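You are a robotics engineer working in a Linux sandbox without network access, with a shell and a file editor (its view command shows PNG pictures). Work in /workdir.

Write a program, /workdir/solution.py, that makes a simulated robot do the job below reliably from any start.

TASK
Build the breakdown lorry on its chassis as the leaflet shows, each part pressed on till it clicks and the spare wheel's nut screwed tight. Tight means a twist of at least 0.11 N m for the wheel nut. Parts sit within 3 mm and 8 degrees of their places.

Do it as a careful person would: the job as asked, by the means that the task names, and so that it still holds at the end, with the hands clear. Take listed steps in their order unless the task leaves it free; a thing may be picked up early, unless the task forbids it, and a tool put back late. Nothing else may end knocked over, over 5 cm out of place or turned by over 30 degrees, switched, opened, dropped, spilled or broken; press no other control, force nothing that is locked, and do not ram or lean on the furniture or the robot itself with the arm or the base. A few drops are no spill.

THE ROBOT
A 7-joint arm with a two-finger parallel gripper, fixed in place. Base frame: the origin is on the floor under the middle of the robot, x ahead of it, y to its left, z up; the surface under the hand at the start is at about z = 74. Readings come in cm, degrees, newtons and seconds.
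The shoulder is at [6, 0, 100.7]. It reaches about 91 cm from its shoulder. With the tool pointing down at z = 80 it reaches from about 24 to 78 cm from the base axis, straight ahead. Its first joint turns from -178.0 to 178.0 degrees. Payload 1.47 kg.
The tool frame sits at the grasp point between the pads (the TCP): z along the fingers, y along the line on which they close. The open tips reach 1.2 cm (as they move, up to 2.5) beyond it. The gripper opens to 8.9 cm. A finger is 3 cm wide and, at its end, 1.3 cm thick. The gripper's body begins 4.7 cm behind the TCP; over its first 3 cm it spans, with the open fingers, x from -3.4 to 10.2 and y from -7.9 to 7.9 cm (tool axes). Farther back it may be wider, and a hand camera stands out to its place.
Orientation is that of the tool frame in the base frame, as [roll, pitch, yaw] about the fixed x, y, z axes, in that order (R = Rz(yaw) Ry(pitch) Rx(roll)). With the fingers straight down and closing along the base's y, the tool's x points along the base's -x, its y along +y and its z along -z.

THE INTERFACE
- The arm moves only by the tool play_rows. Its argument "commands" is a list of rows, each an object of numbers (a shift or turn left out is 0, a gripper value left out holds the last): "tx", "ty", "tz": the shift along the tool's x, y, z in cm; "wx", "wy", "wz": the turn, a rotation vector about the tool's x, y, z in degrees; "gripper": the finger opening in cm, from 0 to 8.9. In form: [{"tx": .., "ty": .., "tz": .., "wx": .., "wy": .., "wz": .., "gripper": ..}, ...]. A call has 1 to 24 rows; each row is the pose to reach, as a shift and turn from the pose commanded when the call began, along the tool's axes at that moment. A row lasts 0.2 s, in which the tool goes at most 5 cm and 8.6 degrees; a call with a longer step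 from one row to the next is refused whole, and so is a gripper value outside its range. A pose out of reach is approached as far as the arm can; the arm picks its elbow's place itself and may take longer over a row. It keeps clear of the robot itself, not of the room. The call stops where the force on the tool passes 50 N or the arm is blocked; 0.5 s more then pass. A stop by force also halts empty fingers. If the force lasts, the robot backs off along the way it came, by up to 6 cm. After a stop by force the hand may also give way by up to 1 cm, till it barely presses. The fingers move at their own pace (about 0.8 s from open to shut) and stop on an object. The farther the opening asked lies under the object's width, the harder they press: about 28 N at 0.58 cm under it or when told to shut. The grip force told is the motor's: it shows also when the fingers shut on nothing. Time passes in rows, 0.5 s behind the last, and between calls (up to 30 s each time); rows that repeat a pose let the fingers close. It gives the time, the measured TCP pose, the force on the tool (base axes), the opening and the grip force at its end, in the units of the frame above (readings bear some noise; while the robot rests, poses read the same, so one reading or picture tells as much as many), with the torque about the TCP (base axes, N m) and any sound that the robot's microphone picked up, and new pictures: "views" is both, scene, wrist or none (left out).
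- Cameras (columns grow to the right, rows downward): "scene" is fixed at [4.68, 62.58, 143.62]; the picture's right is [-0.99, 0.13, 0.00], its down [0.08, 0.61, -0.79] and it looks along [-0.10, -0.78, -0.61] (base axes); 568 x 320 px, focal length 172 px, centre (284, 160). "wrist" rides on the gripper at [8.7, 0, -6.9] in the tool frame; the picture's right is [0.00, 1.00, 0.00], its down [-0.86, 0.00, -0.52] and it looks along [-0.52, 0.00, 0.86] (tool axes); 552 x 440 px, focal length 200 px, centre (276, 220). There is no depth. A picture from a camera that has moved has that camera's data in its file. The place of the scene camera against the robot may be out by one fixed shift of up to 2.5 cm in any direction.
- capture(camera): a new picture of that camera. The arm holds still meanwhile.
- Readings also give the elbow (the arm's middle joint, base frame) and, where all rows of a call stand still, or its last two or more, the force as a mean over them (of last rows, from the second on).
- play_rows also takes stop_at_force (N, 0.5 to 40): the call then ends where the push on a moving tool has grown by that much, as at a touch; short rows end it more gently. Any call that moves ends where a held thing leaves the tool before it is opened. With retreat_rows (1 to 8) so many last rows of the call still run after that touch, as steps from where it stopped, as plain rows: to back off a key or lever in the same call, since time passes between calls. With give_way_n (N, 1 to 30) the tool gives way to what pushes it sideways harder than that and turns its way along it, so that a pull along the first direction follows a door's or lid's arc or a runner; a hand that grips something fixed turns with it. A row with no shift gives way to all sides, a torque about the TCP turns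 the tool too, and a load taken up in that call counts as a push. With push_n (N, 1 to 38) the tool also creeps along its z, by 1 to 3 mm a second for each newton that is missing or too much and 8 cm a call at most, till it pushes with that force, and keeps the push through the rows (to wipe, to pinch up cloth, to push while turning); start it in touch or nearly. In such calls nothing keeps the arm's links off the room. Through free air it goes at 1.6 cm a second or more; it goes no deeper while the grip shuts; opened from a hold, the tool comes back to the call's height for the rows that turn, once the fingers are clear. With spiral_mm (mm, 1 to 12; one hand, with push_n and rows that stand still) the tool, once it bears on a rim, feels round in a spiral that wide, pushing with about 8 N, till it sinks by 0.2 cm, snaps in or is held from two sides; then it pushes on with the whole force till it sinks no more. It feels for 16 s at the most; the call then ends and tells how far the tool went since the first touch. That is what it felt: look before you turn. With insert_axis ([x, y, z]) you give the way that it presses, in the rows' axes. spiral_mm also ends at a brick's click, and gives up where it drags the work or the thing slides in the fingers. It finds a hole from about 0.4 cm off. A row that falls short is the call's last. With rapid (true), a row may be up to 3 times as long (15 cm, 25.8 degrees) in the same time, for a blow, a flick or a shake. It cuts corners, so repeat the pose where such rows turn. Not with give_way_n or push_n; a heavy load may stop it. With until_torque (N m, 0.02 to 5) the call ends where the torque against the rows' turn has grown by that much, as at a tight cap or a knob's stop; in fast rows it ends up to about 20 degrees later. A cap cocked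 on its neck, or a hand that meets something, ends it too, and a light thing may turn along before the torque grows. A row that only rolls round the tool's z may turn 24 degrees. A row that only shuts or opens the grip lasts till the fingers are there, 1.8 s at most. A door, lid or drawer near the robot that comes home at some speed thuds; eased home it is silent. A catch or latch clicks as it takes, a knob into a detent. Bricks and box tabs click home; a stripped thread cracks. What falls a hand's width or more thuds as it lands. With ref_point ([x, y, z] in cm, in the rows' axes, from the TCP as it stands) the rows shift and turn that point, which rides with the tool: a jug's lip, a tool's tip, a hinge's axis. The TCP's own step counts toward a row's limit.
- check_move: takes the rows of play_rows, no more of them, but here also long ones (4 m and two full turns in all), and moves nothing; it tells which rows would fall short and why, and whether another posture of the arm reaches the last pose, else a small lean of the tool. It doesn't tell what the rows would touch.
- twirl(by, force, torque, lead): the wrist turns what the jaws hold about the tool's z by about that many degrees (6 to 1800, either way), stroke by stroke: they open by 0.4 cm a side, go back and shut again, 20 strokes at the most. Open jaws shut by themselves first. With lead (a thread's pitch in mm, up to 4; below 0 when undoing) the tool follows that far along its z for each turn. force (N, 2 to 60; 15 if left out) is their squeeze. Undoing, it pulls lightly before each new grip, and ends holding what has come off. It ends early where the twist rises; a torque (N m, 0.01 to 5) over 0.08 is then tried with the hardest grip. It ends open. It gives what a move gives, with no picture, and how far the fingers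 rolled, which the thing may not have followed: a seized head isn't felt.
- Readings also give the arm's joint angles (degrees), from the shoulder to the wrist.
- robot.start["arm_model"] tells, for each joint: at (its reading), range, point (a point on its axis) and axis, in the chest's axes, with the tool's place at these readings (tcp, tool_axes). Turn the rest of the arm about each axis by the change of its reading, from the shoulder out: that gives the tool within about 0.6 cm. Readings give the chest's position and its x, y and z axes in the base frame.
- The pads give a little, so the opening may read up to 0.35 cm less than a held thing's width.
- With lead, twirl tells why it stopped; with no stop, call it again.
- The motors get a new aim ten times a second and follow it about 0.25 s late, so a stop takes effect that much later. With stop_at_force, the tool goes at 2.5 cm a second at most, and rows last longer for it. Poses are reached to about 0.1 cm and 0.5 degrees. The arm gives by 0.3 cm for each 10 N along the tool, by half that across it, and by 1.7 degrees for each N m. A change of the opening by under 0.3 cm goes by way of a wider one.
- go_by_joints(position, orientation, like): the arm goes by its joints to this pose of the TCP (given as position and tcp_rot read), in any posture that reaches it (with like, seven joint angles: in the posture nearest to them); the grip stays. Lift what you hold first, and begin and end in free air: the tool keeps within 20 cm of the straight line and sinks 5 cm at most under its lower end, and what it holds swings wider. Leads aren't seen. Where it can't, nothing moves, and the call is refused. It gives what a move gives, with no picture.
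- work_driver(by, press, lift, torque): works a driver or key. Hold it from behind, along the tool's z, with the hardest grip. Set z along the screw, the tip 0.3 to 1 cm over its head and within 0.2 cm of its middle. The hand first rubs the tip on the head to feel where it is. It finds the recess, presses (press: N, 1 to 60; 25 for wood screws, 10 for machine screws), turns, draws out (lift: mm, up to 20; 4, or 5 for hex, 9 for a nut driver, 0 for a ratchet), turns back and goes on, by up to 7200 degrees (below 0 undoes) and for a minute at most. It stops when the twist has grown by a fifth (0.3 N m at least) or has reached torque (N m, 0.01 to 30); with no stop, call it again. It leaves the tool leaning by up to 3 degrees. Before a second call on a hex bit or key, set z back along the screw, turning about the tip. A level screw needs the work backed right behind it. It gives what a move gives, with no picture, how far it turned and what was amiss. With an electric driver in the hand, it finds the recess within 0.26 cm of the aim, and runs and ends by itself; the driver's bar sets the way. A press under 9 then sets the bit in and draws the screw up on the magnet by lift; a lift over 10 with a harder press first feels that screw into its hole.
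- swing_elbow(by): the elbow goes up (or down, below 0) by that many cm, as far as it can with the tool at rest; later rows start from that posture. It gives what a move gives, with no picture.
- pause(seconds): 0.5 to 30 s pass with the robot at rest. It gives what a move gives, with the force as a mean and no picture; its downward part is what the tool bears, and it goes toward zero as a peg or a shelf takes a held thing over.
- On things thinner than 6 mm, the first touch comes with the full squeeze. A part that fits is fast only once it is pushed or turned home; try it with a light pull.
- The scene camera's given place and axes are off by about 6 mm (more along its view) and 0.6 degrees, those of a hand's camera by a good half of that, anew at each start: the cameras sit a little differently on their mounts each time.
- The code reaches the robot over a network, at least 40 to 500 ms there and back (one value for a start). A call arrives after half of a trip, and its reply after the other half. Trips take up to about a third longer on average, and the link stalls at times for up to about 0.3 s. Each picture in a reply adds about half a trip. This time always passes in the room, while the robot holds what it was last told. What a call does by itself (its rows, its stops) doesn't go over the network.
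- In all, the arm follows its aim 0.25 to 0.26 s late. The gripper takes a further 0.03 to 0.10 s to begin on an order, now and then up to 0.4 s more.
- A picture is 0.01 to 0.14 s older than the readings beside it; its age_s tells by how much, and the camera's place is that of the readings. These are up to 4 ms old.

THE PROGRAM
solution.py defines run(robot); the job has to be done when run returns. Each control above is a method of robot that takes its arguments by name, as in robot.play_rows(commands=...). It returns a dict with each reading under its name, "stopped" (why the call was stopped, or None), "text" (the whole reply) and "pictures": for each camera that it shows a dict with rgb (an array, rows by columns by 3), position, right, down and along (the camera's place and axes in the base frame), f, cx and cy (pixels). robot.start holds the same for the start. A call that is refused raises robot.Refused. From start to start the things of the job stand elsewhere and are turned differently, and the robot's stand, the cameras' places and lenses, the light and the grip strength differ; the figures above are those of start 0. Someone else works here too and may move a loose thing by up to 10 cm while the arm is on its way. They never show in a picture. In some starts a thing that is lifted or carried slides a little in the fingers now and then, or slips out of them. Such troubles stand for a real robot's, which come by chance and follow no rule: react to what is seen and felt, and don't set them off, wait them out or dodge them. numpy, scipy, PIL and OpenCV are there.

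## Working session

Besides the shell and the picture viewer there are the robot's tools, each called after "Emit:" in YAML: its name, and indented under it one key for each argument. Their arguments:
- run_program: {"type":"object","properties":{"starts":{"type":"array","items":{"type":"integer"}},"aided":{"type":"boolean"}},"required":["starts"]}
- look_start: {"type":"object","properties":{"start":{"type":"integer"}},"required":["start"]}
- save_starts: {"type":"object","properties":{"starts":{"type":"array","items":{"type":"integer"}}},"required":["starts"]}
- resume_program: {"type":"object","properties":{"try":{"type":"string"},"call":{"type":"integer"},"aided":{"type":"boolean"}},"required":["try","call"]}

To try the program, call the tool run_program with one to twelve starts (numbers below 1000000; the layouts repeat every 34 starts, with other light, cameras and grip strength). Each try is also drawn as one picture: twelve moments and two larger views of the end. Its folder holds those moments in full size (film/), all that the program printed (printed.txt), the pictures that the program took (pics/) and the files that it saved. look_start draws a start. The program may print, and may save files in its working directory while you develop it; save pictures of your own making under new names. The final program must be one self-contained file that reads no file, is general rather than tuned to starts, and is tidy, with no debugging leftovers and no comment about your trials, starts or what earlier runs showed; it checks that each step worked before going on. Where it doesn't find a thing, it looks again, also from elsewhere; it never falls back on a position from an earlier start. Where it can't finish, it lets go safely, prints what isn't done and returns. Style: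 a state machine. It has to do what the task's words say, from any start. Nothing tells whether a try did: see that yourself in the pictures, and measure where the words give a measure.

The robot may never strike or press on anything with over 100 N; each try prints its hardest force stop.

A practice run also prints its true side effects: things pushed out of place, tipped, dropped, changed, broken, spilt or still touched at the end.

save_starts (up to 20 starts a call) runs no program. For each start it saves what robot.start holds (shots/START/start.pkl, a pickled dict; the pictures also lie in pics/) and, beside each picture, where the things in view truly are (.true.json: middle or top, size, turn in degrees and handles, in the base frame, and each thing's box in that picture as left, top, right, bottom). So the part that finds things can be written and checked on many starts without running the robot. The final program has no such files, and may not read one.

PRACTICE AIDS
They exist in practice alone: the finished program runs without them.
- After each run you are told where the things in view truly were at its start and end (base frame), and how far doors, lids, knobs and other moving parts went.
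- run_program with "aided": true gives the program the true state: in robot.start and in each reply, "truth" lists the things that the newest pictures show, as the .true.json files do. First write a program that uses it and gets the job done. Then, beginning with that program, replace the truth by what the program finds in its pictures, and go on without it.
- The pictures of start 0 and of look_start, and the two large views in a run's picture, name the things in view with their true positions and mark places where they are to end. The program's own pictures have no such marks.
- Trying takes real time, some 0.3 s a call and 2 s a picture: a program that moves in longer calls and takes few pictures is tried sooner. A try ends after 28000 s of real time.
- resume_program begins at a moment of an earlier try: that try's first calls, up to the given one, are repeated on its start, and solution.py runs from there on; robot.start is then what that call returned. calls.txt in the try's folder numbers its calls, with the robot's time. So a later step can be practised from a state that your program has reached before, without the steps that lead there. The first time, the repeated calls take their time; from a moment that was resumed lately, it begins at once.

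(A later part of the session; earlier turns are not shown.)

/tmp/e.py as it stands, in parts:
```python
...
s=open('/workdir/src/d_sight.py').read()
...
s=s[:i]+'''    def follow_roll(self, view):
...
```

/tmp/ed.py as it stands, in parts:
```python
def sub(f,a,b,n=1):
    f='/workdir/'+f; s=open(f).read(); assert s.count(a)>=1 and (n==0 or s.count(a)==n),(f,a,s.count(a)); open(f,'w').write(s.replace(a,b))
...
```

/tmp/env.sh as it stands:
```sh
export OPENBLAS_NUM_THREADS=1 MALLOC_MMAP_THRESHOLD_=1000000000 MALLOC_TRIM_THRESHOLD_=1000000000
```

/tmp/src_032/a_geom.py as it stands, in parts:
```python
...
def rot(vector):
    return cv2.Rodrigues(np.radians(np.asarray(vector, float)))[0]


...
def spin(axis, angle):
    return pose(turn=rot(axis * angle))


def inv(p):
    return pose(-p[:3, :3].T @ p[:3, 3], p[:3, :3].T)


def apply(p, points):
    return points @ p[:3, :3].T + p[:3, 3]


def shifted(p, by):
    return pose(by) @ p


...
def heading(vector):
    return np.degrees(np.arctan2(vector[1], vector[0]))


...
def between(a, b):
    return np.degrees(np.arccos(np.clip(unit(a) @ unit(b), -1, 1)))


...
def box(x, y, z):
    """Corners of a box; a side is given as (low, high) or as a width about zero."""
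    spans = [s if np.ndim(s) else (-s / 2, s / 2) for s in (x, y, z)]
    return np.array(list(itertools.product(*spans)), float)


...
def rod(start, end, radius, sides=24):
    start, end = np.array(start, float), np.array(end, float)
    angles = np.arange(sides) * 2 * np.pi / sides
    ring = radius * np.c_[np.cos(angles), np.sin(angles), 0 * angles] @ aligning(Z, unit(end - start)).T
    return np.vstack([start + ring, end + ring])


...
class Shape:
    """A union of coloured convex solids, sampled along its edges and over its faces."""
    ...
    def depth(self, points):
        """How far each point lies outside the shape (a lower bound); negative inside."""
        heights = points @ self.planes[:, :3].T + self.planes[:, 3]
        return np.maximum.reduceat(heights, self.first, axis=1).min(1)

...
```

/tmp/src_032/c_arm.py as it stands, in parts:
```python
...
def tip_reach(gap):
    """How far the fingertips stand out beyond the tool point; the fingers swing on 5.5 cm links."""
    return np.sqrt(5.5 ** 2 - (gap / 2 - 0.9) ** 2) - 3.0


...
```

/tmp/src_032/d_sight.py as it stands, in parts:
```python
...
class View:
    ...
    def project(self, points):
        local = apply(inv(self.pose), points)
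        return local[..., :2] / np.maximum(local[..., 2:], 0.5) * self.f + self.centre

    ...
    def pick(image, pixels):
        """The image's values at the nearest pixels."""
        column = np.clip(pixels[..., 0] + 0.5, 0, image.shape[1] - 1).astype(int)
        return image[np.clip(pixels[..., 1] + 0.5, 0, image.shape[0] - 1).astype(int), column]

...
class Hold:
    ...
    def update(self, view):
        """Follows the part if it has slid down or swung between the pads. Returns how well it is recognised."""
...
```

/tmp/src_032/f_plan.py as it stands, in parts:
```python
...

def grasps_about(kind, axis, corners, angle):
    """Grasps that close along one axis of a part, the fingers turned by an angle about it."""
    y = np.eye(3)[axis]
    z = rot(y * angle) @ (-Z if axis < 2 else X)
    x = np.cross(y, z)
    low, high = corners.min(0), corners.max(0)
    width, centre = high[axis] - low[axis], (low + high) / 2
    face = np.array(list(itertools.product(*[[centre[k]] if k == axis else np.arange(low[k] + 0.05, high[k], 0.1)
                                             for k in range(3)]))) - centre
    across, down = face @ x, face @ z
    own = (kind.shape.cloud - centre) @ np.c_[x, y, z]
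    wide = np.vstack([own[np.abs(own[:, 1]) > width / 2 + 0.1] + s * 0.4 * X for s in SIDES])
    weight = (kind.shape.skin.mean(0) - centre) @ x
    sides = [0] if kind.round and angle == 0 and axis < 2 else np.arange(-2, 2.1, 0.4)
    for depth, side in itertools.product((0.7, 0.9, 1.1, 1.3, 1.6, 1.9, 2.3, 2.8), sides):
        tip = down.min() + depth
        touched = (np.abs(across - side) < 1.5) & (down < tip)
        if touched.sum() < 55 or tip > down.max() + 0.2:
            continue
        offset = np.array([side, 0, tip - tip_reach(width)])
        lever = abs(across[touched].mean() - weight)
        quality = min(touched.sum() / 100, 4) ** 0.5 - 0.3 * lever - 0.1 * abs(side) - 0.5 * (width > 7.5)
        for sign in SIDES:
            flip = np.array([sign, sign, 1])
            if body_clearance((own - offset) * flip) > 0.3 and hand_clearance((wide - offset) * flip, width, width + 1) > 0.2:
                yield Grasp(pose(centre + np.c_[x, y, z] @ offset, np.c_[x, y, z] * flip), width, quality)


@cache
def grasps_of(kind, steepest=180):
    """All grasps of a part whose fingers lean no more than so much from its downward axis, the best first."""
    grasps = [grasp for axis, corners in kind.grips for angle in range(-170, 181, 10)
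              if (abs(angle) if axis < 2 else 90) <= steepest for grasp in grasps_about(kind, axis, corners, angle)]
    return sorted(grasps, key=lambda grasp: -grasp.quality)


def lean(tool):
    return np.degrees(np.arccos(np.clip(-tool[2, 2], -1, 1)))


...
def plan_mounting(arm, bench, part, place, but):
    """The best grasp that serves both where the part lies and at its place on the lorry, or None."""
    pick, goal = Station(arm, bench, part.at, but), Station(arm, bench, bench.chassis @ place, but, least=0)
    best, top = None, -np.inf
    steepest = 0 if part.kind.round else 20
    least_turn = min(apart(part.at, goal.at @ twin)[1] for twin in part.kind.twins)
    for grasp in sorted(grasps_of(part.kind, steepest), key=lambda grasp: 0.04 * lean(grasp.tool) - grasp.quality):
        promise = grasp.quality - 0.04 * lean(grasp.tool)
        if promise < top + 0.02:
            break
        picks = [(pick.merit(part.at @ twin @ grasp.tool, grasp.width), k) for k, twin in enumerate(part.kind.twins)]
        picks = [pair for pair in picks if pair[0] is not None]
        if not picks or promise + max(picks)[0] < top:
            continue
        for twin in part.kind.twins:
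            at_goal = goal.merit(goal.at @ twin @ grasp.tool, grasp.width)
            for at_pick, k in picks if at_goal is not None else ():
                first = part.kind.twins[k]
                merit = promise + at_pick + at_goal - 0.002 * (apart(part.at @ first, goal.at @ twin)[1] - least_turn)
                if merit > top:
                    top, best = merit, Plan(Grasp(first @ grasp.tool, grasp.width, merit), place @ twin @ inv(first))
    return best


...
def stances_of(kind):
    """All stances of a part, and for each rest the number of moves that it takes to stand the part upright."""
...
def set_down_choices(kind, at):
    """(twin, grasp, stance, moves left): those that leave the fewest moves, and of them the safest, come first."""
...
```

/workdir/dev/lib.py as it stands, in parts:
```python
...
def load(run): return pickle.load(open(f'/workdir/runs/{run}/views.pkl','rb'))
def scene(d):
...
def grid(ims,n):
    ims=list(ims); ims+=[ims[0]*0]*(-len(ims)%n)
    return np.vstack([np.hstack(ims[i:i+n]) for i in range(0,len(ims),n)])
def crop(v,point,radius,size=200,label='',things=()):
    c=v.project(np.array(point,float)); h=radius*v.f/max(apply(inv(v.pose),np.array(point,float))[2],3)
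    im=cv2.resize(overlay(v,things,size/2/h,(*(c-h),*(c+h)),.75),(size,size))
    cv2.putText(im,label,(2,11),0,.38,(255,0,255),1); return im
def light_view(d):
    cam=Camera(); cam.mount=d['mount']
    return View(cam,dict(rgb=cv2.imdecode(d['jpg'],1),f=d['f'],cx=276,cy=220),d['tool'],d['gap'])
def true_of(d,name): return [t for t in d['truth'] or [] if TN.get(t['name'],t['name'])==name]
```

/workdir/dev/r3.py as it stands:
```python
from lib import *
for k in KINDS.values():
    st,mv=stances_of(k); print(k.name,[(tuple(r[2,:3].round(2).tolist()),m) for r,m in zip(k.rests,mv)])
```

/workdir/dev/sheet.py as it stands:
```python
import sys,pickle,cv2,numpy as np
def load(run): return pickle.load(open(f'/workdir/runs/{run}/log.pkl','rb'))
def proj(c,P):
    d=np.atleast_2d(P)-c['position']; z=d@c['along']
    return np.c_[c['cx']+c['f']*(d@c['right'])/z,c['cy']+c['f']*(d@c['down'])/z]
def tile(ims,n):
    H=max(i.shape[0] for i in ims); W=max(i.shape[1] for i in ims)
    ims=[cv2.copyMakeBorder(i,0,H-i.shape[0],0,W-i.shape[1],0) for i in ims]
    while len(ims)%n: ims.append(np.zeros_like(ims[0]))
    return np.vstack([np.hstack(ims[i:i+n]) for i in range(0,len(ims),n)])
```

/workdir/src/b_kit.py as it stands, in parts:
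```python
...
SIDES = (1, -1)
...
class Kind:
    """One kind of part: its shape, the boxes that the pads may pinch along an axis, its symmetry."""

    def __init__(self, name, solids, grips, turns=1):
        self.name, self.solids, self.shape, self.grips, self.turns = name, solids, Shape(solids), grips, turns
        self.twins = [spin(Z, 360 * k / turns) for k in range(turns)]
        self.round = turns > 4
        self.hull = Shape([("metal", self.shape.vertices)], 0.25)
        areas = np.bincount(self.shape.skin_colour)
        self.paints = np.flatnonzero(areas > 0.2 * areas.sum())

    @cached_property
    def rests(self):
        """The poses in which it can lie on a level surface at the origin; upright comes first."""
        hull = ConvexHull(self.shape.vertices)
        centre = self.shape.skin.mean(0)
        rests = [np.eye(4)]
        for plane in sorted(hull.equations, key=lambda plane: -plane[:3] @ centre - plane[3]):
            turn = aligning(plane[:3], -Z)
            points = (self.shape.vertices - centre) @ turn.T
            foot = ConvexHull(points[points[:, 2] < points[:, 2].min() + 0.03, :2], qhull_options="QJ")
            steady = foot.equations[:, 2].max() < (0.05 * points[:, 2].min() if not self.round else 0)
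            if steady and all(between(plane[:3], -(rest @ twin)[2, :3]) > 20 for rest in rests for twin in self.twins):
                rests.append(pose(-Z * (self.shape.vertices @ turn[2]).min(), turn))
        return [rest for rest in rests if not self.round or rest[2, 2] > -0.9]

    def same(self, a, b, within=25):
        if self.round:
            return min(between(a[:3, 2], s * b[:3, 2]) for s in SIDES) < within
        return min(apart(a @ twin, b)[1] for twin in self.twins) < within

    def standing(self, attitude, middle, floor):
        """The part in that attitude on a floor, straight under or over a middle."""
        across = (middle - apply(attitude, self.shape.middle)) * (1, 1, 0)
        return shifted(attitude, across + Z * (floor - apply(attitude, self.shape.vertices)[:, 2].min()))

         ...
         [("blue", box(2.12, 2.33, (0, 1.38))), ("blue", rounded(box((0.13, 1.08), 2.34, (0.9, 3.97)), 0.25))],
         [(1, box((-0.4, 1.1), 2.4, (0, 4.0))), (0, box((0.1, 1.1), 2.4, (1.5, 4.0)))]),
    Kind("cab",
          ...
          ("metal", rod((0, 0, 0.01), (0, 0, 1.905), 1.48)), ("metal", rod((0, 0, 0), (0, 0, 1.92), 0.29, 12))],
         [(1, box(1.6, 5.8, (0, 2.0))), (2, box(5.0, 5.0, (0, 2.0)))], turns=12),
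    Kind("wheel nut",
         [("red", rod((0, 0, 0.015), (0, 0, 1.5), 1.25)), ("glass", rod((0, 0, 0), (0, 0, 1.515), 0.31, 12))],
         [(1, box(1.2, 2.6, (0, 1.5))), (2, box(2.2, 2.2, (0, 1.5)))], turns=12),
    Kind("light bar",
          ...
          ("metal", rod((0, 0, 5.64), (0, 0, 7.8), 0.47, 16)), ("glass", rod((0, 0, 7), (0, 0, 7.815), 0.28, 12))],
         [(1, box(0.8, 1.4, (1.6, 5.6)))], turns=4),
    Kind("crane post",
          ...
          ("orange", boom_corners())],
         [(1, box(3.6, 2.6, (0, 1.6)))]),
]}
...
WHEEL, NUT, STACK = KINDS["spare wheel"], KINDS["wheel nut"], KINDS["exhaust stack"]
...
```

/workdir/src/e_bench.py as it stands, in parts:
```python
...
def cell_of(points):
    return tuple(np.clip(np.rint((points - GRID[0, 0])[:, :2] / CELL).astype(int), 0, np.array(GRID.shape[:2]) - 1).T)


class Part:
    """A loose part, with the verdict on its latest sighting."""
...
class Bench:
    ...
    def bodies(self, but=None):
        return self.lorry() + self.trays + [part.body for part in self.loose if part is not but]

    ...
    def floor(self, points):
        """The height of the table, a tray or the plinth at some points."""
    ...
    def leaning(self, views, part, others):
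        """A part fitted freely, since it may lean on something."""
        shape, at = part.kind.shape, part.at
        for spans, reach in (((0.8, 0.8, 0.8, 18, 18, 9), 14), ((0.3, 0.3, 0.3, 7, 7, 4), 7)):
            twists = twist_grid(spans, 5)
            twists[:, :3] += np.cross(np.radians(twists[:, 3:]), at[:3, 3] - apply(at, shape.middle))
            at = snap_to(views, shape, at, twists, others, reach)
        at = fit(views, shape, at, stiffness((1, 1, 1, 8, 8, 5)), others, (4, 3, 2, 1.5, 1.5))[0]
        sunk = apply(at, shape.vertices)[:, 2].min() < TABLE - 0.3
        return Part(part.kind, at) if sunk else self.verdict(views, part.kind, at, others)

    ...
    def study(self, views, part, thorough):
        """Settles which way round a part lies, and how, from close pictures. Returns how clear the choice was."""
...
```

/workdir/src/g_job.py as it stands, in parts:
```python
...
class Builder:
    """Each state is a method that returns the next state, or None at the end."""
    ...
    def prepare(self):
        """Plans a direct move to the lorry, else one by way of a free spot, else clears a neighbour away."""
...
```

```bash
cd /workdir; . /tmp/env.sh; cat > dev/r4.py <<'E'
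from lib import *
ims=[]
def some(run,name,cond,n,rad):
    R=[]
    for d in load(run):
        for t in true_of(d,name):
            if cond(t,d):
                v=light_view(d); P=np.array(t['centre'])
                if v.pick(v.free,v.project(P)) or d['state'] in('approach',): R.append((np.linalg.norm(v.eye-P),d['call'],v,P,t['tilt'],d['state']))
    R.sort(key=lambda r:r[0]); used=[]
    for dist,c,v,P,tilt,st in R:
        if any(abs(c-u)<1 for u in used): continue
        used.append(c); ims.append(crop(v,P,rad,240,f'{run[-3:]} {c} {st} tilt {tilt} d{dist:.0f}'))
        if len(used)==n: break
some('034_start306','wheel nut',lambda t,d:t['tilt']<5 and d['state'] in('locate','approach'),3,2.2)
some('034_start306','wheel nut',lambda t,d:t['tilt']>170 and d['call']<440 and d['state'] in('locate','approach'),3,2.2)
some('034_start309','wheel nut',lambda t,d:80<t['tilt']<100 and d['state'] in('locate','approach'),2,2.2)
some('034_start303','spare wheel',lambda t,d:t['tilt']<5 and d['state'] in('locate','approach'),3,4)
some('034_start303','spare wheel',lambda t,d:t['tilt']>140,2,4)
some('034_start305','spare wheel',lambda t,d:t['tilt']>80 and d['state'] in('locate','approach','look_round'),3,4)
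cv2.imwrite('/workdir/dev/v.png',grid(ims,8))
for run in ('034_start305','034_start306'): print([t for d in load(run)[-8:] for t in true_of(d,'spare wheel')][-1])
E
cd dev; python r4.py
```

```text
{'name': 'spare wheel', 'centre': [56.9, -4.2, 81.6], 'size': [5.8, 5.8, 2.0], 'yaw': -61.0, 'tilt': 180, 'foot_top_z': [80.6, 82.6]}
{'name': 'spare wheel', 'centre': [62.0, -14.1, 81.6], 'size': [5.8, 5.8, 2.0], 'yaw': 119.0, 'tilt': 0, 'foot_top_z': [80.6, 82.6]}
```

View /workdir/dev/v.png

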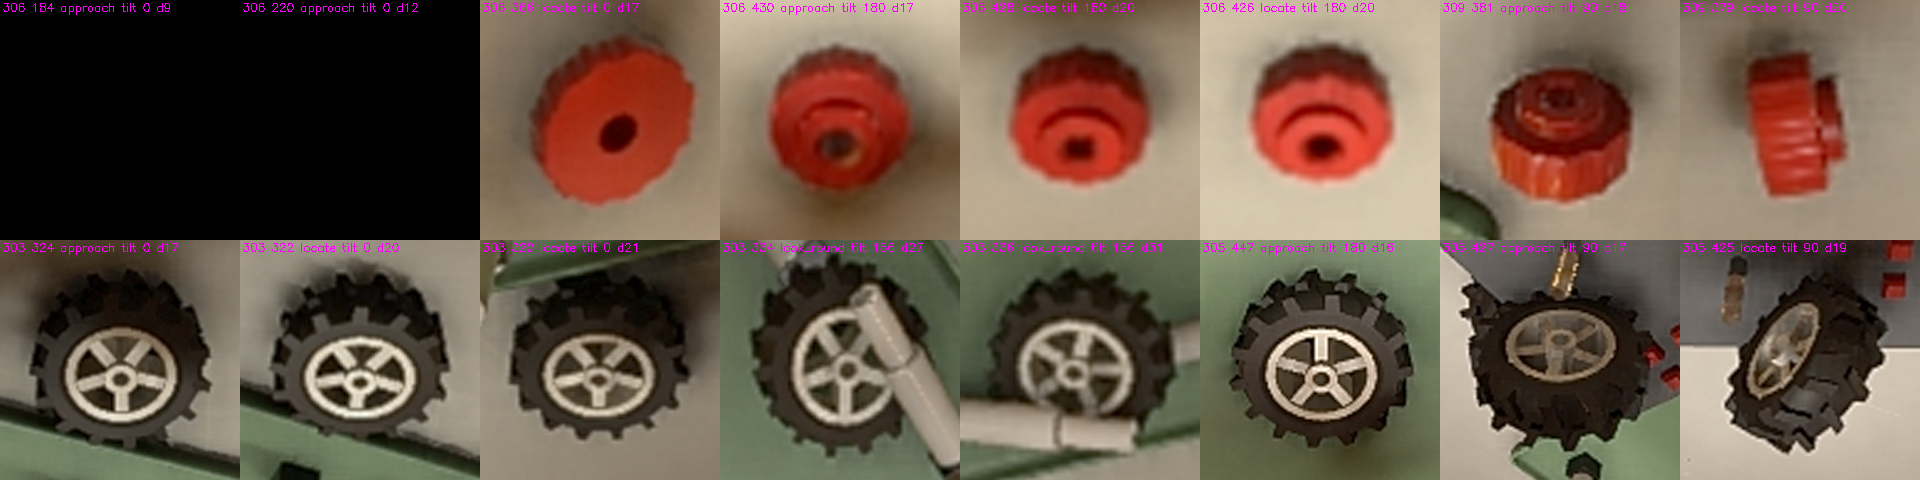

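```bash
cd /workdir; . /tmp/env.sh; grep -h "has left the fingers" runs/0[12]*/printed.txt runs/03[0-3]*/printed.txt | sort | uniq -c | sort -rn; echo; grep -c "has left the fingers" runs/0[12]*/printed.txt runs/03[0-3]*/printed.txt | grep -v ':0' | sed 's/runs.//; s/.printed.txt//' | paste -s; cat > dev/r4.py <<'E'
from lib import *
ims=[]
def unroll(v,P,label):
    b=np.radians(heading(v.eye-P)); A=b+np.linspace(-1.2,1.2,480); H=np.linspace(1.3,-1.3,190)
    pts=P+np.stack([2.75*np.cos(A)[None]+0*H[:,None],2.75*np.sin(A)[None]+0*H[:,None],H[:,None]+0*A[None]],-1)
    px=v.project(pts).astype(np.float32); im=cv2.remap(v.rgb[:,:,::-1],px[...,0],px[...,1],cv2.INTER_CUBIC)
    im=(255*np.clip(im/130.,0,1)**.8).astype(np.uint8); cv2.putText(im,label,(2,11),0,.4,(255,0,255),1); return im
def some(run,cond,n):
    R=[]
    for d in load(run):
        for t in true_of(d,'spare wheel'):
            if cond(t,d) and d['state']=='locate':
                v=light_view(d); P=np.array(t['centre'])
                if v.pick(v.free,v.project(P)): R.append((np.linalg.norm(v.eye-P),d['call'],v,P,t['tilt']))
    R.sort(key=lambda r:r[0])
    for dist,c,v,P,tilt in R[:n]: ims.append(unroll(v,P,f'{run[-3:]} {c} tilt {tilt} d{dist:.0f}'))
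some('034_start303',lambda t,d:t['tilt']<5,2); some('034_start302',lambda t,d:t['tilt']<5,2); some('034_start305',lambda t,d:t['tilt']<5,2)
some('034_start305',lambda t,d:t['tilt']>175,6)
cv2.imwrite('/workdir/dev/v.png',grid(ims,4))
E
cd dev; python r4.py
```

```text
      5 The battery pack has left the fingers.
      3 The exhaust stack has left the fingers.
      2 The cab has left the fingers.
      2 The bonnet has left the fingers.

025_start53:1	026_start56:1	028_start50:2	030_start205:2	030_start211:2	030_start214:1	030_start215:2	033_start205:1
```

View /workdir/dev/v.png

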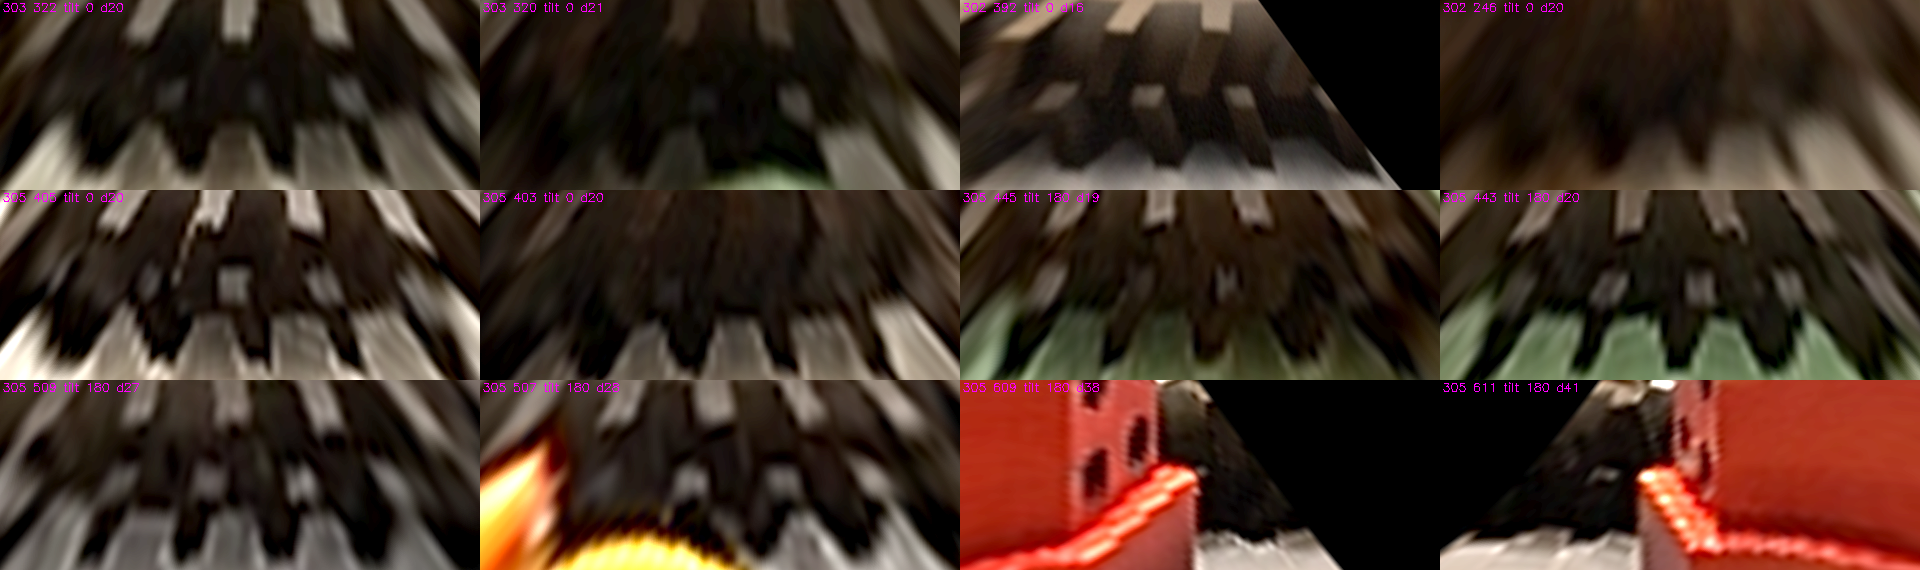

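```bash
cd /workdir; . /tmp/env.sh; cat > dev/case.py <<'E'
# case.py run:call:name ... : the best two pictures of a part after a call
from lib import *
ims=[]
for a in sys.argv[1:]:
    run,call,name=a.split(':')[:3]; name=name.replace('_',' '); L=[d for d in load(run) if d['call']>int(call)+1]
    T=[t for d in L for t in true_of(d,name)]
    t=min(T,key=lambda t:np.linalg.norm(np.array(t['centre'][:2])-eval(a.split(':')[3]))) if a.count(':')>2 else T[0]
    P=np.array(t['centre']); R=[]; print(run,t)
    for d in L:
        if any(np.linalg.norm(P-q['centre'])<1 for q in true_of(d,name)):
            v=light_view(d)
            if v.pick(v.free,v.project(P)): R.append((np.linalg.norm(v.eye-P),d['call'],v,d['state']))
    R.sort(key=lambda r:r[0]); seen=[]
    for dist,c,v,st in R:
        if any(between(v.eye-P,s)<25 for s in seen) or len(seen)==2: continue
        seen.append(v.eye-P); ims.append(crop(v,P,8,320,f'{run[-3:]} {c} {st} d{dist:.0f}'))
    ims+=[ims[0]*0]*(2-len(seen))
cv2.imwrite('/workdir/dev/v.png',grid(ims,6))
E
cd dev; python case.py 034_start300:170:seat:54,1 034_start308:395:exhaust_stack:71,11 034_start301:381:light_bar 034_start303:332:spare_wheel 034_start304:51:drive_motor 034_start307:552:exhaust_stack:59,2 034_start311:69:dashboard 034_start305:27:battery_pack 034_start307:105:dashboard
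```

```text
034_start300 {'name': 'lorry seat', 'centre': [53.9, 1.4, 75.2], 'size': [2.2, 2.4, 4.0], 'yaw': -6.0, 'tilt': 90, 'foot_top_z': [74.0, 76.4]}
034_start308 {'name': 'exhaust stack', 'centre': [71.3, 11.0, 75.8], 'size': [1.8, 1.8, 7.8], 'yaw': -172.0, 'tilt': 93, 'foot_top_z': [74.7, 76.9]}
034_start301 {'name': 'light bar', 'centre': [87.1, 5.3, 74.8], 'size': [1.6, 5.2, 1.9], 'yaw': 0.0, 'tilt': 96, 'foot_top_z': [73.9, 75.7]}
034_start303 {'name': 'spare wheel', 'centre': [43.9, -20.1, 76.5], 'size': [5.8, 5.8, 2.0], 'yaw': 124.0, 'tilt': 156, 'foot_top_z': [74.0, 79.1]}
034_start304 {'name': 'drive motor', 'centre': [62.7, 32.5, 82.6], 'size': [4.4, 3.0, 2.9], 'yaw': -86.0, 'tilt': 0, 'foot_top_z': [81.2, 84.1]}
034_start307 {'name': 'exhaust stack', 'centre': [59.0, 2.0, 84.6], 'size': [1.8, 1.8, 7.8], 'yaw': -91.0, 'tilt': 0, 'foot_top_z': [80.7, 88.5]}
034_start311 {'name': 'dashboard', 'centre': [56.8, 7.4, 82.2], 'size': [2.1, 5.2, 3.8], 'yaw': 139.0, 'tilt': 95, 'foot_top_z': [81.0, 83.5]}
034_start305 {'name': 'battery pack', 'centre': [47.6, 1.6, 76.0], 'size': [2.6, 3.4, 2.6], 'yaw': -102.0, 'tilt': 35, 'foot_top_z': [74.0, 78.1]}
034_start307 {'name': 'dashboard', 'centre': [60.7, 22.8, 77.5], 'size': [2.1, 5.2, 3.8], 'yaw': -17.0, 'tilt': 90, 'foot_top_z': [74.8, 80.2]}
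```

View /workdir/dev/v.png

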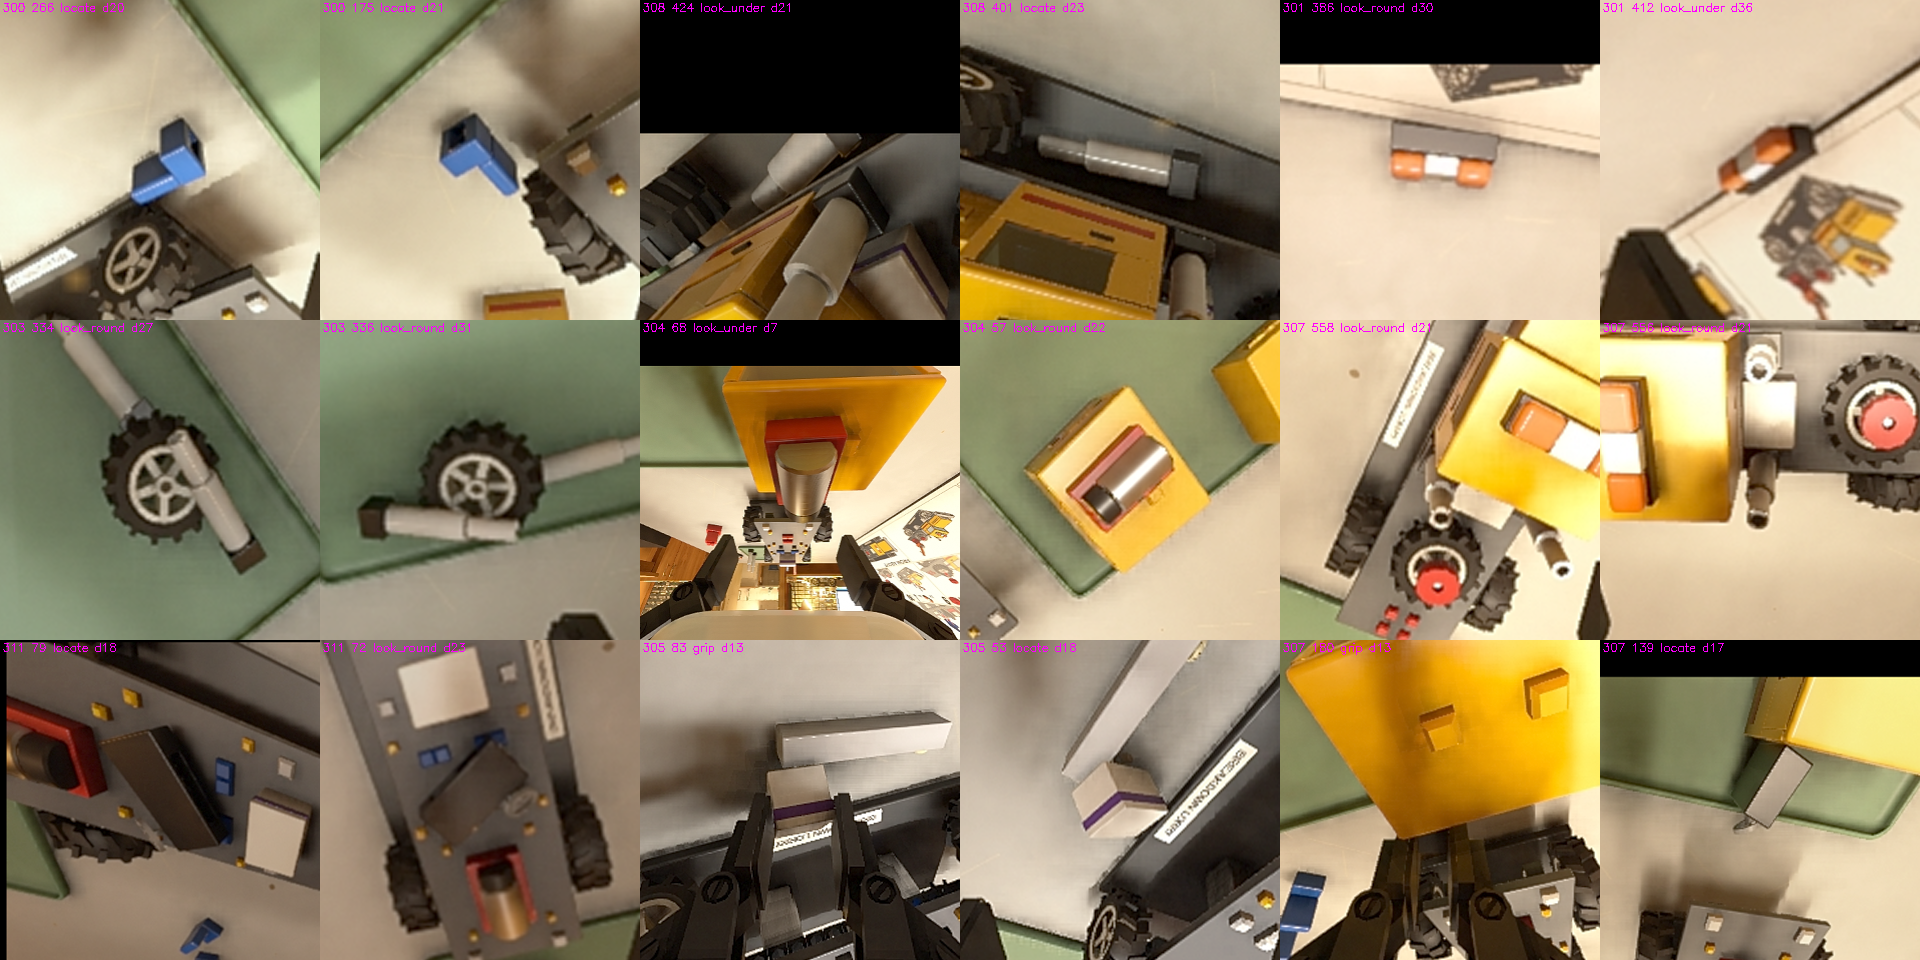

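```bash
cd /workdir; . /tmp/env.sh; cat > /tmp/e3.py <<'E'
exec(open('/tmp/ed.py').read())
K='src/b_kit.py'
sub(K,'''    """One kind of part: its shape, the boxes that the pads may pinch along an axis, its symmetry."""

    def __init__(self, name, solids, grips, turns=1):
        self.name, self.solids, self.shape, self.grips, self.turns = name, solids, Shape(solids), grips, turns
''','''    """One kind of part: its shape, the boxes that the pads may pinch along an axis, and its symmetry.

    The spare grips serve for moving the part about, but not for mounting it.
    """

    def __init__(self, name, solids, grips, spare_grips=(), turns=1, reversible=False):
        self.name, self.solids, self.shape = name, solids, Shape(solids)
        self.grips, self.spare_grips, self.turns, self.reversible = grips, spare_grips, turns, reversible
''')
sub(K,'if not self.round or rest[2, 2] > -0.9]','if not self.reversible or rest[2, 2] > -0.9]')
sub(K,'''            return min(between(a[:3, 2], s * b[:3, 2]) for s in SIDES) < within''','''            angle = between(a[:3, 2], b[:3, 2])
            return angle < within or self.reversible and angle > 180 - within''')
sub(K,'''(0, box((0.1, 1.1), 2.4, (1.5, 4.0)))]),''','''(0, box((0.1, 1.1), 2.4, (1.5, 4.0)))],
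         [(0, box(2.2, 2.4, (0, 1.4))), (2, box((0.1, 1.1), 2.4, (0, 4.0))), (2, box((-1.1, 0), 2.4, (0, 1.4)))]),''')
sub(K,'''(2, box(5.0, 5.0, (0, 2.0)))], turns=12),''','''(2, box(5.0, 5.0, (0, 2.0)))], turns=12, reversible=True),''')
sub(K,'''         [("red", rod((0, 0, 0.015), (0, 0, 1.5), 1.25)), ("glass", rod((0, 0, 0), (0, 0, 1.515), 0.31, 12))],
         [(1, box(1.2, 2.6, (0, 1.5))), (2, box(2.2, 2.2, (0, 1.5)))], turns=12),''','''         [("red", rod((0, 0, 0.4), (0, 0, 1.5), 1.25)), ("red", rod((0, 0, 0.015), (0, 0, 0.4), 0.8, 16)),
          ("glass", rod((0, 0, 0), (0, 0, 1.515), 0.31, 12))],
         [(1, box(1.2, 2.6, (0.4, 1.5))), (2, box(1.6, 1.6, (0, 1.5)))], turns=12),''')
sub(K,'''[(1, box(0.8, 1.4, (1.6, 5.6)))], turns=4),''','''[(1, box(0.8, 1.4, (1.6, 5.6)))], [(1, box(1.8, 1.8, (0, 1.5))), (1, box(0.6, 1.0, (5.7, 7.8)))], turns=4),''')
sub(K,'''         [(1, box(3.6, 2.6, (0, 1.6)))]),''','''         [(1, box(3.6, 2.6, (0, 1.6)))], [(0, box(3.6, 2.6, (0, 1.6))), (1, box((1.6, 2.6), 0.9, (4.0, 5.4)))]),''')
P='src/f_plan.py'
sub(P,'''def grasps_of(kind, steepest=180):
    """All grasps of a part whose fingers lean no more than so much from its downward axis, the best first."""
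    grasps = [grasp for axis, corners in kind.grips for angle in range(-170, 181, 10)
              if (abs(angle) if axis < 2 else 90) <= steepest for grasp in grasps_about(kind, axis, corners, angle)]
    return sorted(grasps, key=lambda grasp: -grasp.quality)
''','''def mounting_grasps(kind):
    """The grasps whose fingers lean little from the part's downward axis."""
    angles = [0] if kind.round else range(-20, 21, 10)
    return [grasp for (axis, corners), angle in itertools.product(kind.grips, angles) if axis < 2
            for grasp in grasps_about(kind, axis, corners, angle)]


@cache
def grasps_of(kind):
    """All grasps of a part."""
    return [grasp for grips, flaw in ((kind.grips, 0), (kind.spare_grips, 0.7)) for axis, corners in grips
            for angle in range(-170, 181, 10) for grasp in grasps_about(kind, axis, corners, angle, flaw)]
''')
sub(P,'def grasps_about(kind, axis, corners, angle):','def grasps_about(kind, axis, corners, angle, flaw=0):')
sub(P,"- 0.5 * (width > 7.5)\n","- 0.5 * (width > 7.5) - flaw\n")
sub(P,'''    steepest = 0 if part.kind.round else 20
''','')
sub(P,'sorted(grasps_of(part.kind, steepest), key','sorted(mounting_grasps(part.kind), key')
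B='src/e_bench.py'
sub(B,'''        shape, at = part.kind.shape, part.at
        for spans, reach''','''        shape, at = part.kind.shape, part.at
        if not views:
            return Part(part.kind, at)
        for spans, reach''')
E
python /tmp/e3.py; cd dev; python r3.py | tail -10; cat > r5.py <<'E'
from lib import *
# the nut's side from recorded close pictures
from multiprocessing import Pool
def one(run):
    L=load(run); out=[]; group=[]
    for d in L+[dict(state='',part=None)]:
        if d['state']=='locate' and d['part'][0]=='wheel nut': group.append(d); continue
        if group:
            T=true_of(group[-1],'wheel nut'); _,B=scene(group[0]); V=[light_view(g) for g in group]
            if T and group[0]['index'] is not None and np.linalg.norm(B.loose[group[0]['index']].middle-T[0]['centre'])<2:
                p=B.loose[group[0]['index']]; lead=B.study(V[:2],p,False)
                out.append(f"{run[-3:]} tilt {T[0]['tilt']} est {between(p.at[2,:3],Z):.0f} lead {lead:.0f} s {p.score:.2f} err {np.linalg.norm(p.middle-T[0]['centre']):.2f}")
            group=[]
    return out[:5]
runs=[os.path.basename(r) for r in sorted(glob.glob('/workdir/runs/03[04]_*'))]
with Pool(2) as p: print('\n'.join(sum(p.map(one,runs),[])))
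E
time python r5.py | paste - -
```

```text
seat [((0.0, 0.0, 1.0), 0), ((-1.0, 0.0, 0.0), 1), ((0.89, 0.0, -0.45), 1), ((0.0, -1.0, -0.0), 1), ((0.0, 1.0, -0.0), 1)]
cab [((0.0, 0.0, 1.0), 0), ((1.0, 0.0, 0.0), 1), ((-1.0, 0.0, 0.0), 1), ((-0.18, 0.0, -0.98), 2), ((0.0, 1.0, 0.0), 1), ((0.0, -1.0, 0.0), 1)]
bumper [((0.0, 0.0, 1.0), 0), ((-0.0, 0.0, -1.0), 2), ((-1.0, 0.0, 0.0), 2), ((1.0, 0.0, 0.0), 2), ((0.86, 0.0, 0.51), 9), ((0.0, -1.0, 0.0), 1), ((0.0, 1.0, 0.0), 1)]
bonnet [((0.0, 0.0, 1.0), 0), ((-0.0, 0.0, -1.0), 2), ((0.0, -1.0, 0.0), 1), ((0.0, 1.0, 0.0), 1), ((-1.0, 0.0, 0.0), 1), ((1.0, 0.0, 0.0), 1)]
spare wheel [((0.0, 0.0, 1.0), 0), ((-0.92, -0.38, -0.0), 1)]
wheel nut [((0.0, 0.0, 1.0), 0), ((-0.0, 0.0, -1.0), 9), ((0.61, 0.79, -0.0), 1)]
light bar [((0.0, 0.0, 1.0), 0), ((1.0, 0.0, 0.0), 1), ((-0.0, 0.0, -1.0), 2), ((0.0, 0.98, -0.18), 1)]
exhaust stack [((0.0, 0.0, 1.0), 0), ((0.0, -1.0, -0.04), 1), ((-0.0, 0.0, -1.0), 2)]
crane post [((0.0, 0.0, 1.0), 0), ((0.0, 0.99, -0.15), 1), ((0.99, 0.0, -0.15), 1), ((-0.0, 0.0, -1.0), 2)]
crane jib [((0.0, 0.0, 1.0), 0), ((0.0, -0.99, -0.13), 1), ((0.0, 0.99, -0.13), 1), ((0.7, 0.0, -0.72), 3), ((-0.94, 0.0, 0.34), 1), ((-0.54, 0.0, -0.84), 2)]
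204 tilt 0 est 0 lead 131 s 0.82 err 0.08	206 tilt 0 est 0 lead 136 s 0.83 err 0.06
207 tilt 0 est 0 lead 141 s 0.85 err 0.06	208 tilt 0 est 0 lead 114 s 0.74 err 0.10
209 tilt 0 est 0 lead 151 s 0.85 err 0.08	210 tilt 0 est 0 lead 147 s 0.84 err 0.08
211 tilt 0 est 0 lead 151 s 0.83 err 0.09	212 tilt 0 est 0 lead 155 s 0.88 err 0.07
213 tilt 0 est 0 lead 157 s 0.87 err 0.07	213 tilt 0 est 0 lead 131 s 0.74 err 0.08
214 tilt 0 est 0 lead 121 s 0.81 err 0.07	215 tilt 0 est 0 lead 124 s 0.79 err 0.10
301 tilt 0 est 0 lead 116 s 0.87 err 0.08	302 tilt 0 est 0 lead 168 s 0.87 err 0.09
302 tilt 0 est 0 lead 122 s 0.83 err 0.11	302 tilt 0 est 0 lead 114 s 0.82 err 0.06
305 tilt 0 est 0 lead 124 s 0.82 err 0.07	306 tilt 0 est 0 lead 148 s 0.82 err 0.07
306 tilt 180 est 180 lead 176 s 0.83 err 0.07	306 tilt 180 est 0 lead 96 s 0.70 err 0.36
306 tilt 180 est 0 lead 37 s 0.60 err 0.36	306 tilt 180 est 0 lead 88 s 0.67 err 0.34
307 tilt 0 est 0 lead 148 s 0.86 err 0.08	308 tilt 0 est 0 lead 160 s 0.83 err 0.06
309 tilt 0 est 0 lead 111 s 0.80 err 0.06	309 tilt 90 est 90 lead 66 s 0.84 err 0.06
309 tilt 180 est 180 lead 122 s 0.76 err 0.07	309 tilt 180 est 180 lead 124 s 0.67 err 0.07
309 tilt 180 est 180 lead 35 s 0.61 err 0.15	310 tilt 0 est 0 lead 152 s 0.83 err 0.08
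real	1m45.423s
user	2m56.220s
sys	0m2.425s
```

```bash
cd /workdir; . /tmp/env.sh; cat > dev/r6.py <<'E'
from lib import *
for w,lo in ((1.2,.4),(1.4,.4),(1.6,.4),(1.2,.2),(1.4,.2)):
    k=Kind('n',NUT.solids,[(1,box(w,2.6,(lo,1.5))),(2,box(1.6,1.6,(0,1.5)))],turns=12); st,mv=stances_of(k)
    at=k.rests[1]; C=set_down_choices(k,at); C=[c for c in C if c[4]<2][:2]
    print(w,lo,mv,[(round(c[0],2),int(lean(at@c[1]@c[2].tool)),int(lean(c[3].at@c[2].tool)),c[3].tilt,apply(at@c[1]@c[2].tool,box(3,0,(tip_reach(2.6),)*2))[[0,-1]].round(2).tolist()) for c in C])
E
cd dev; python r6.py
```

```text
1.2 0.4 [0, 9, 1] []
1.4 0.4 [0, 2, 1] [(np.float64(-8.45), 60, 12, 20, [[0.07, 0.0, 0.26], [-1.43, 0.0, 2.86]]), (np.float64(-8.45), 60, 12, 20, [[0.06, -0.04, 0.26], [-1.23, 0.71, 2.86]])]
1.6 0.4 [0, 2, 1] [(np.float64(-8.48), 60, 12, 20, [[0.15, 0.0, 0.3], [-1.35, 0.0, 2.9]]), (np.float64(-8.48), 60, 12, 20, [[0.13, -0.07, 0.3], [-1.17, 0.68, 2.9]])]
1.2 0.2 [0, 2, 1] [(np.float64(-8.31), 10, 60, -20, [[0.69, 0.0, 0.77], [-2.26, 0.0, 0.25]]), (np.float64(-8.31), 10, 60, -20, [[0.6, -0.35, 0.77], [-1.96, 1.13, 0.25]])]
1.4 0.2 [0, 2, 1] [(np.float64(-8.27), 10, 60, 20, [[-0.69, 0.0, 0.79], [2.27, 0.0, 0.27]]), (np.float64(-8.27), 10, 60, 20, [[-0.6, 0.34, 0.79], [1.96, -1.13, 0.27]])]
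```

```bash
cd /workdir; . /tmp/env.sh; python - <<'E'
exec(open('/tmp/ed.py').read())
sub('src/b_kit.py','(1, box(1.2, 2.6, (0.4, 1.5)))','(1, box(1.4, 2.6, (0.4, 1.5)))')
E
cat > dev/r7.py <<'E'
# random fallen parts: is there a plan?
from t_short import *
from multiprocessing import Pool
import lib
RUNS=['030_start%d'%i for i in (204,206,207,208,209,210,212,213)]+['029_start%d'%i for i in (111,112,114,120,121,122)]
CACHE={}
def make(seed):
    rng=np.random.default_rng(seed); run=RUNS[seed%len(RUNS)]
    if run not in CACHE: CACHE[run]=(pickle.load(open(f'/workdir/runs/{run}/snaps.pkl','rb')),load(run)[0])
    (S,model),d0=CACHE[run]; n=rng.integers(15); d=[s for s in S if s['state']=='prepare' and len(s['mounted'])==n][-1]
    r=R(); r.start=pickle.load(open('/workdir/shots/0/start.pkl','rb')); r.start.update(model); b=Builder(r)
    _,b.bench=scene(dict(d,jpg=d0['jpg'],f=200,tool=d0['tool'],gap=8.9)); B=b.bench; p=B.loose.pop(d['index']); k=p.kind
    def ok(at):
        q=Part(k,at); P=apply(at,k.shape.cloud)
        return all(sh.depth(apply(inv(a),P)).min()>-0.02 and k.shape.depth(apply(inv(at)@a,sh.cloud)).min()>-0.02 for sh,a in B.bodies() if np.linalg.norm(apply(a,sh.middle)-q.middle)<sh.radius+k.shape.radius) and np.ptp(B.floor(P))<.1 and B.table[cell_of(P)].all() and np.abs(apply(inv(B.chassis),P)[:,1]).max()<40 and apply(inv(B.chassis),P)[:,1].max()<20.8
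    while True:
        w=np.array([(1 if abs(r_[2,:3]).max()>.97 else .4) for r_ in k.rests]); ri=rng.choice(len(w),p=w/w.sum())
        c=apply(B.chassis,np.array([rng.normal(0,14),rng.normal(-5,10),0])); c[2]=0
        at=k.standing(spin(Z,rng.uniform(0,360))@k.rests[ri],c,B.floor(c))
        if not ok(at): continue
        way=rot(Z*rng.uniform(0,360))@X*.3
        for _ in range(rng.integers(12)):
            if ok(shifted(at,way)): at=shifted(at,way)
        break
    p.at=at; B.loose.append(p); b.part=p; b.tries=2
    return b,ri,run
def one(seed):
    b,ri,run=make(seed); p=b.part; t=time.time(); nxt=b.prepare().__name__
    how='none' if nxt=='choose' else 'neighbour' if nxt=='locate' else nxt if nxt!='approach' else 'direct' if b.plan.final else 'askew' if b.plan.grasp.entry is not b.plan.grasp.tool else 'via'
    return seed,how,p.kind.name,ri,apply(inv(b.bench.chassis),p.middle).round(1),round(b.bench.chassis[0,3]),len(b.bench.mounted),round(time.time()-t)
if __name__=='__main__':
    seeds=eval(sys.argv[1])
    with Pool(2) as P: out=P.map(one,seeds,4)
    print(Counter(o[1] for o in out),'slowest',max(o[-1] for o in out))
    for o in out:
        if o[1] not in('direct','via','askew'): print(*o)
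E
cd dev; time python r7.py 'range(150)'
```

```text
Still running in the background as job /tmp/bash_jobs.1000/6ff23a8bbc8b (pid 6807).
```

```bash
J=/tmp/bash_jobs.1000/6ff23a8bbc8b; ls $J; cat $J/rc $J/stdout $J/stderr 2>/dev/null; ps aux | grep r7.py | head -5
```

```text
pid
rc
stderr
stdout
waiter
0
Counter({'via': 97, 'direct': 37, 'none': 12, 'askew': 3, 'neighbour': 1}) slowest 113
8 none light bar 1 [-14.1   3.4  -5.9] 49 10 30
15 none crane post 3 [-7.5 18.2 -4.3] 67 13 23
32 none crane post 2 [-0.3  1.8 -4.2] 57 13 49
41 none wheel nut 1 [-1.6 -1.  -4.8] 67 9 92
55 none crane jib 2 [ 5.  10.5 -5.6] 67 14 8
74 none dashboard 3 [ 0.7 -2.7 -4.2] 57 2 23
90 none wheel nut 1 [-1.5  0.2 -4.8] 62 9 113
92 none bumper 0 [ 0.8  0.1 -4.8] 49 6 10
112 neighbour dashboard 2 [-13.6  -3.3  -5.8] 62 2 14
126 none seat 4 [-9.2 18.2 -5.4] 62 4 4
128 none light bar 2 [10.9  7.4 -5.6] 67 10 46
142 none battery pack 0 [-3.   3.9 -4.3] 67 0 46
143 none crane post 3 [-2.8 11.9 -4.3] 62 13 62

real	13m7.021s
user	24m40.104s
sys	0m3.058s
agent     6838  0.0  0.0   4320  2696 ?        S    01:04   0:00 grep r7.py
```

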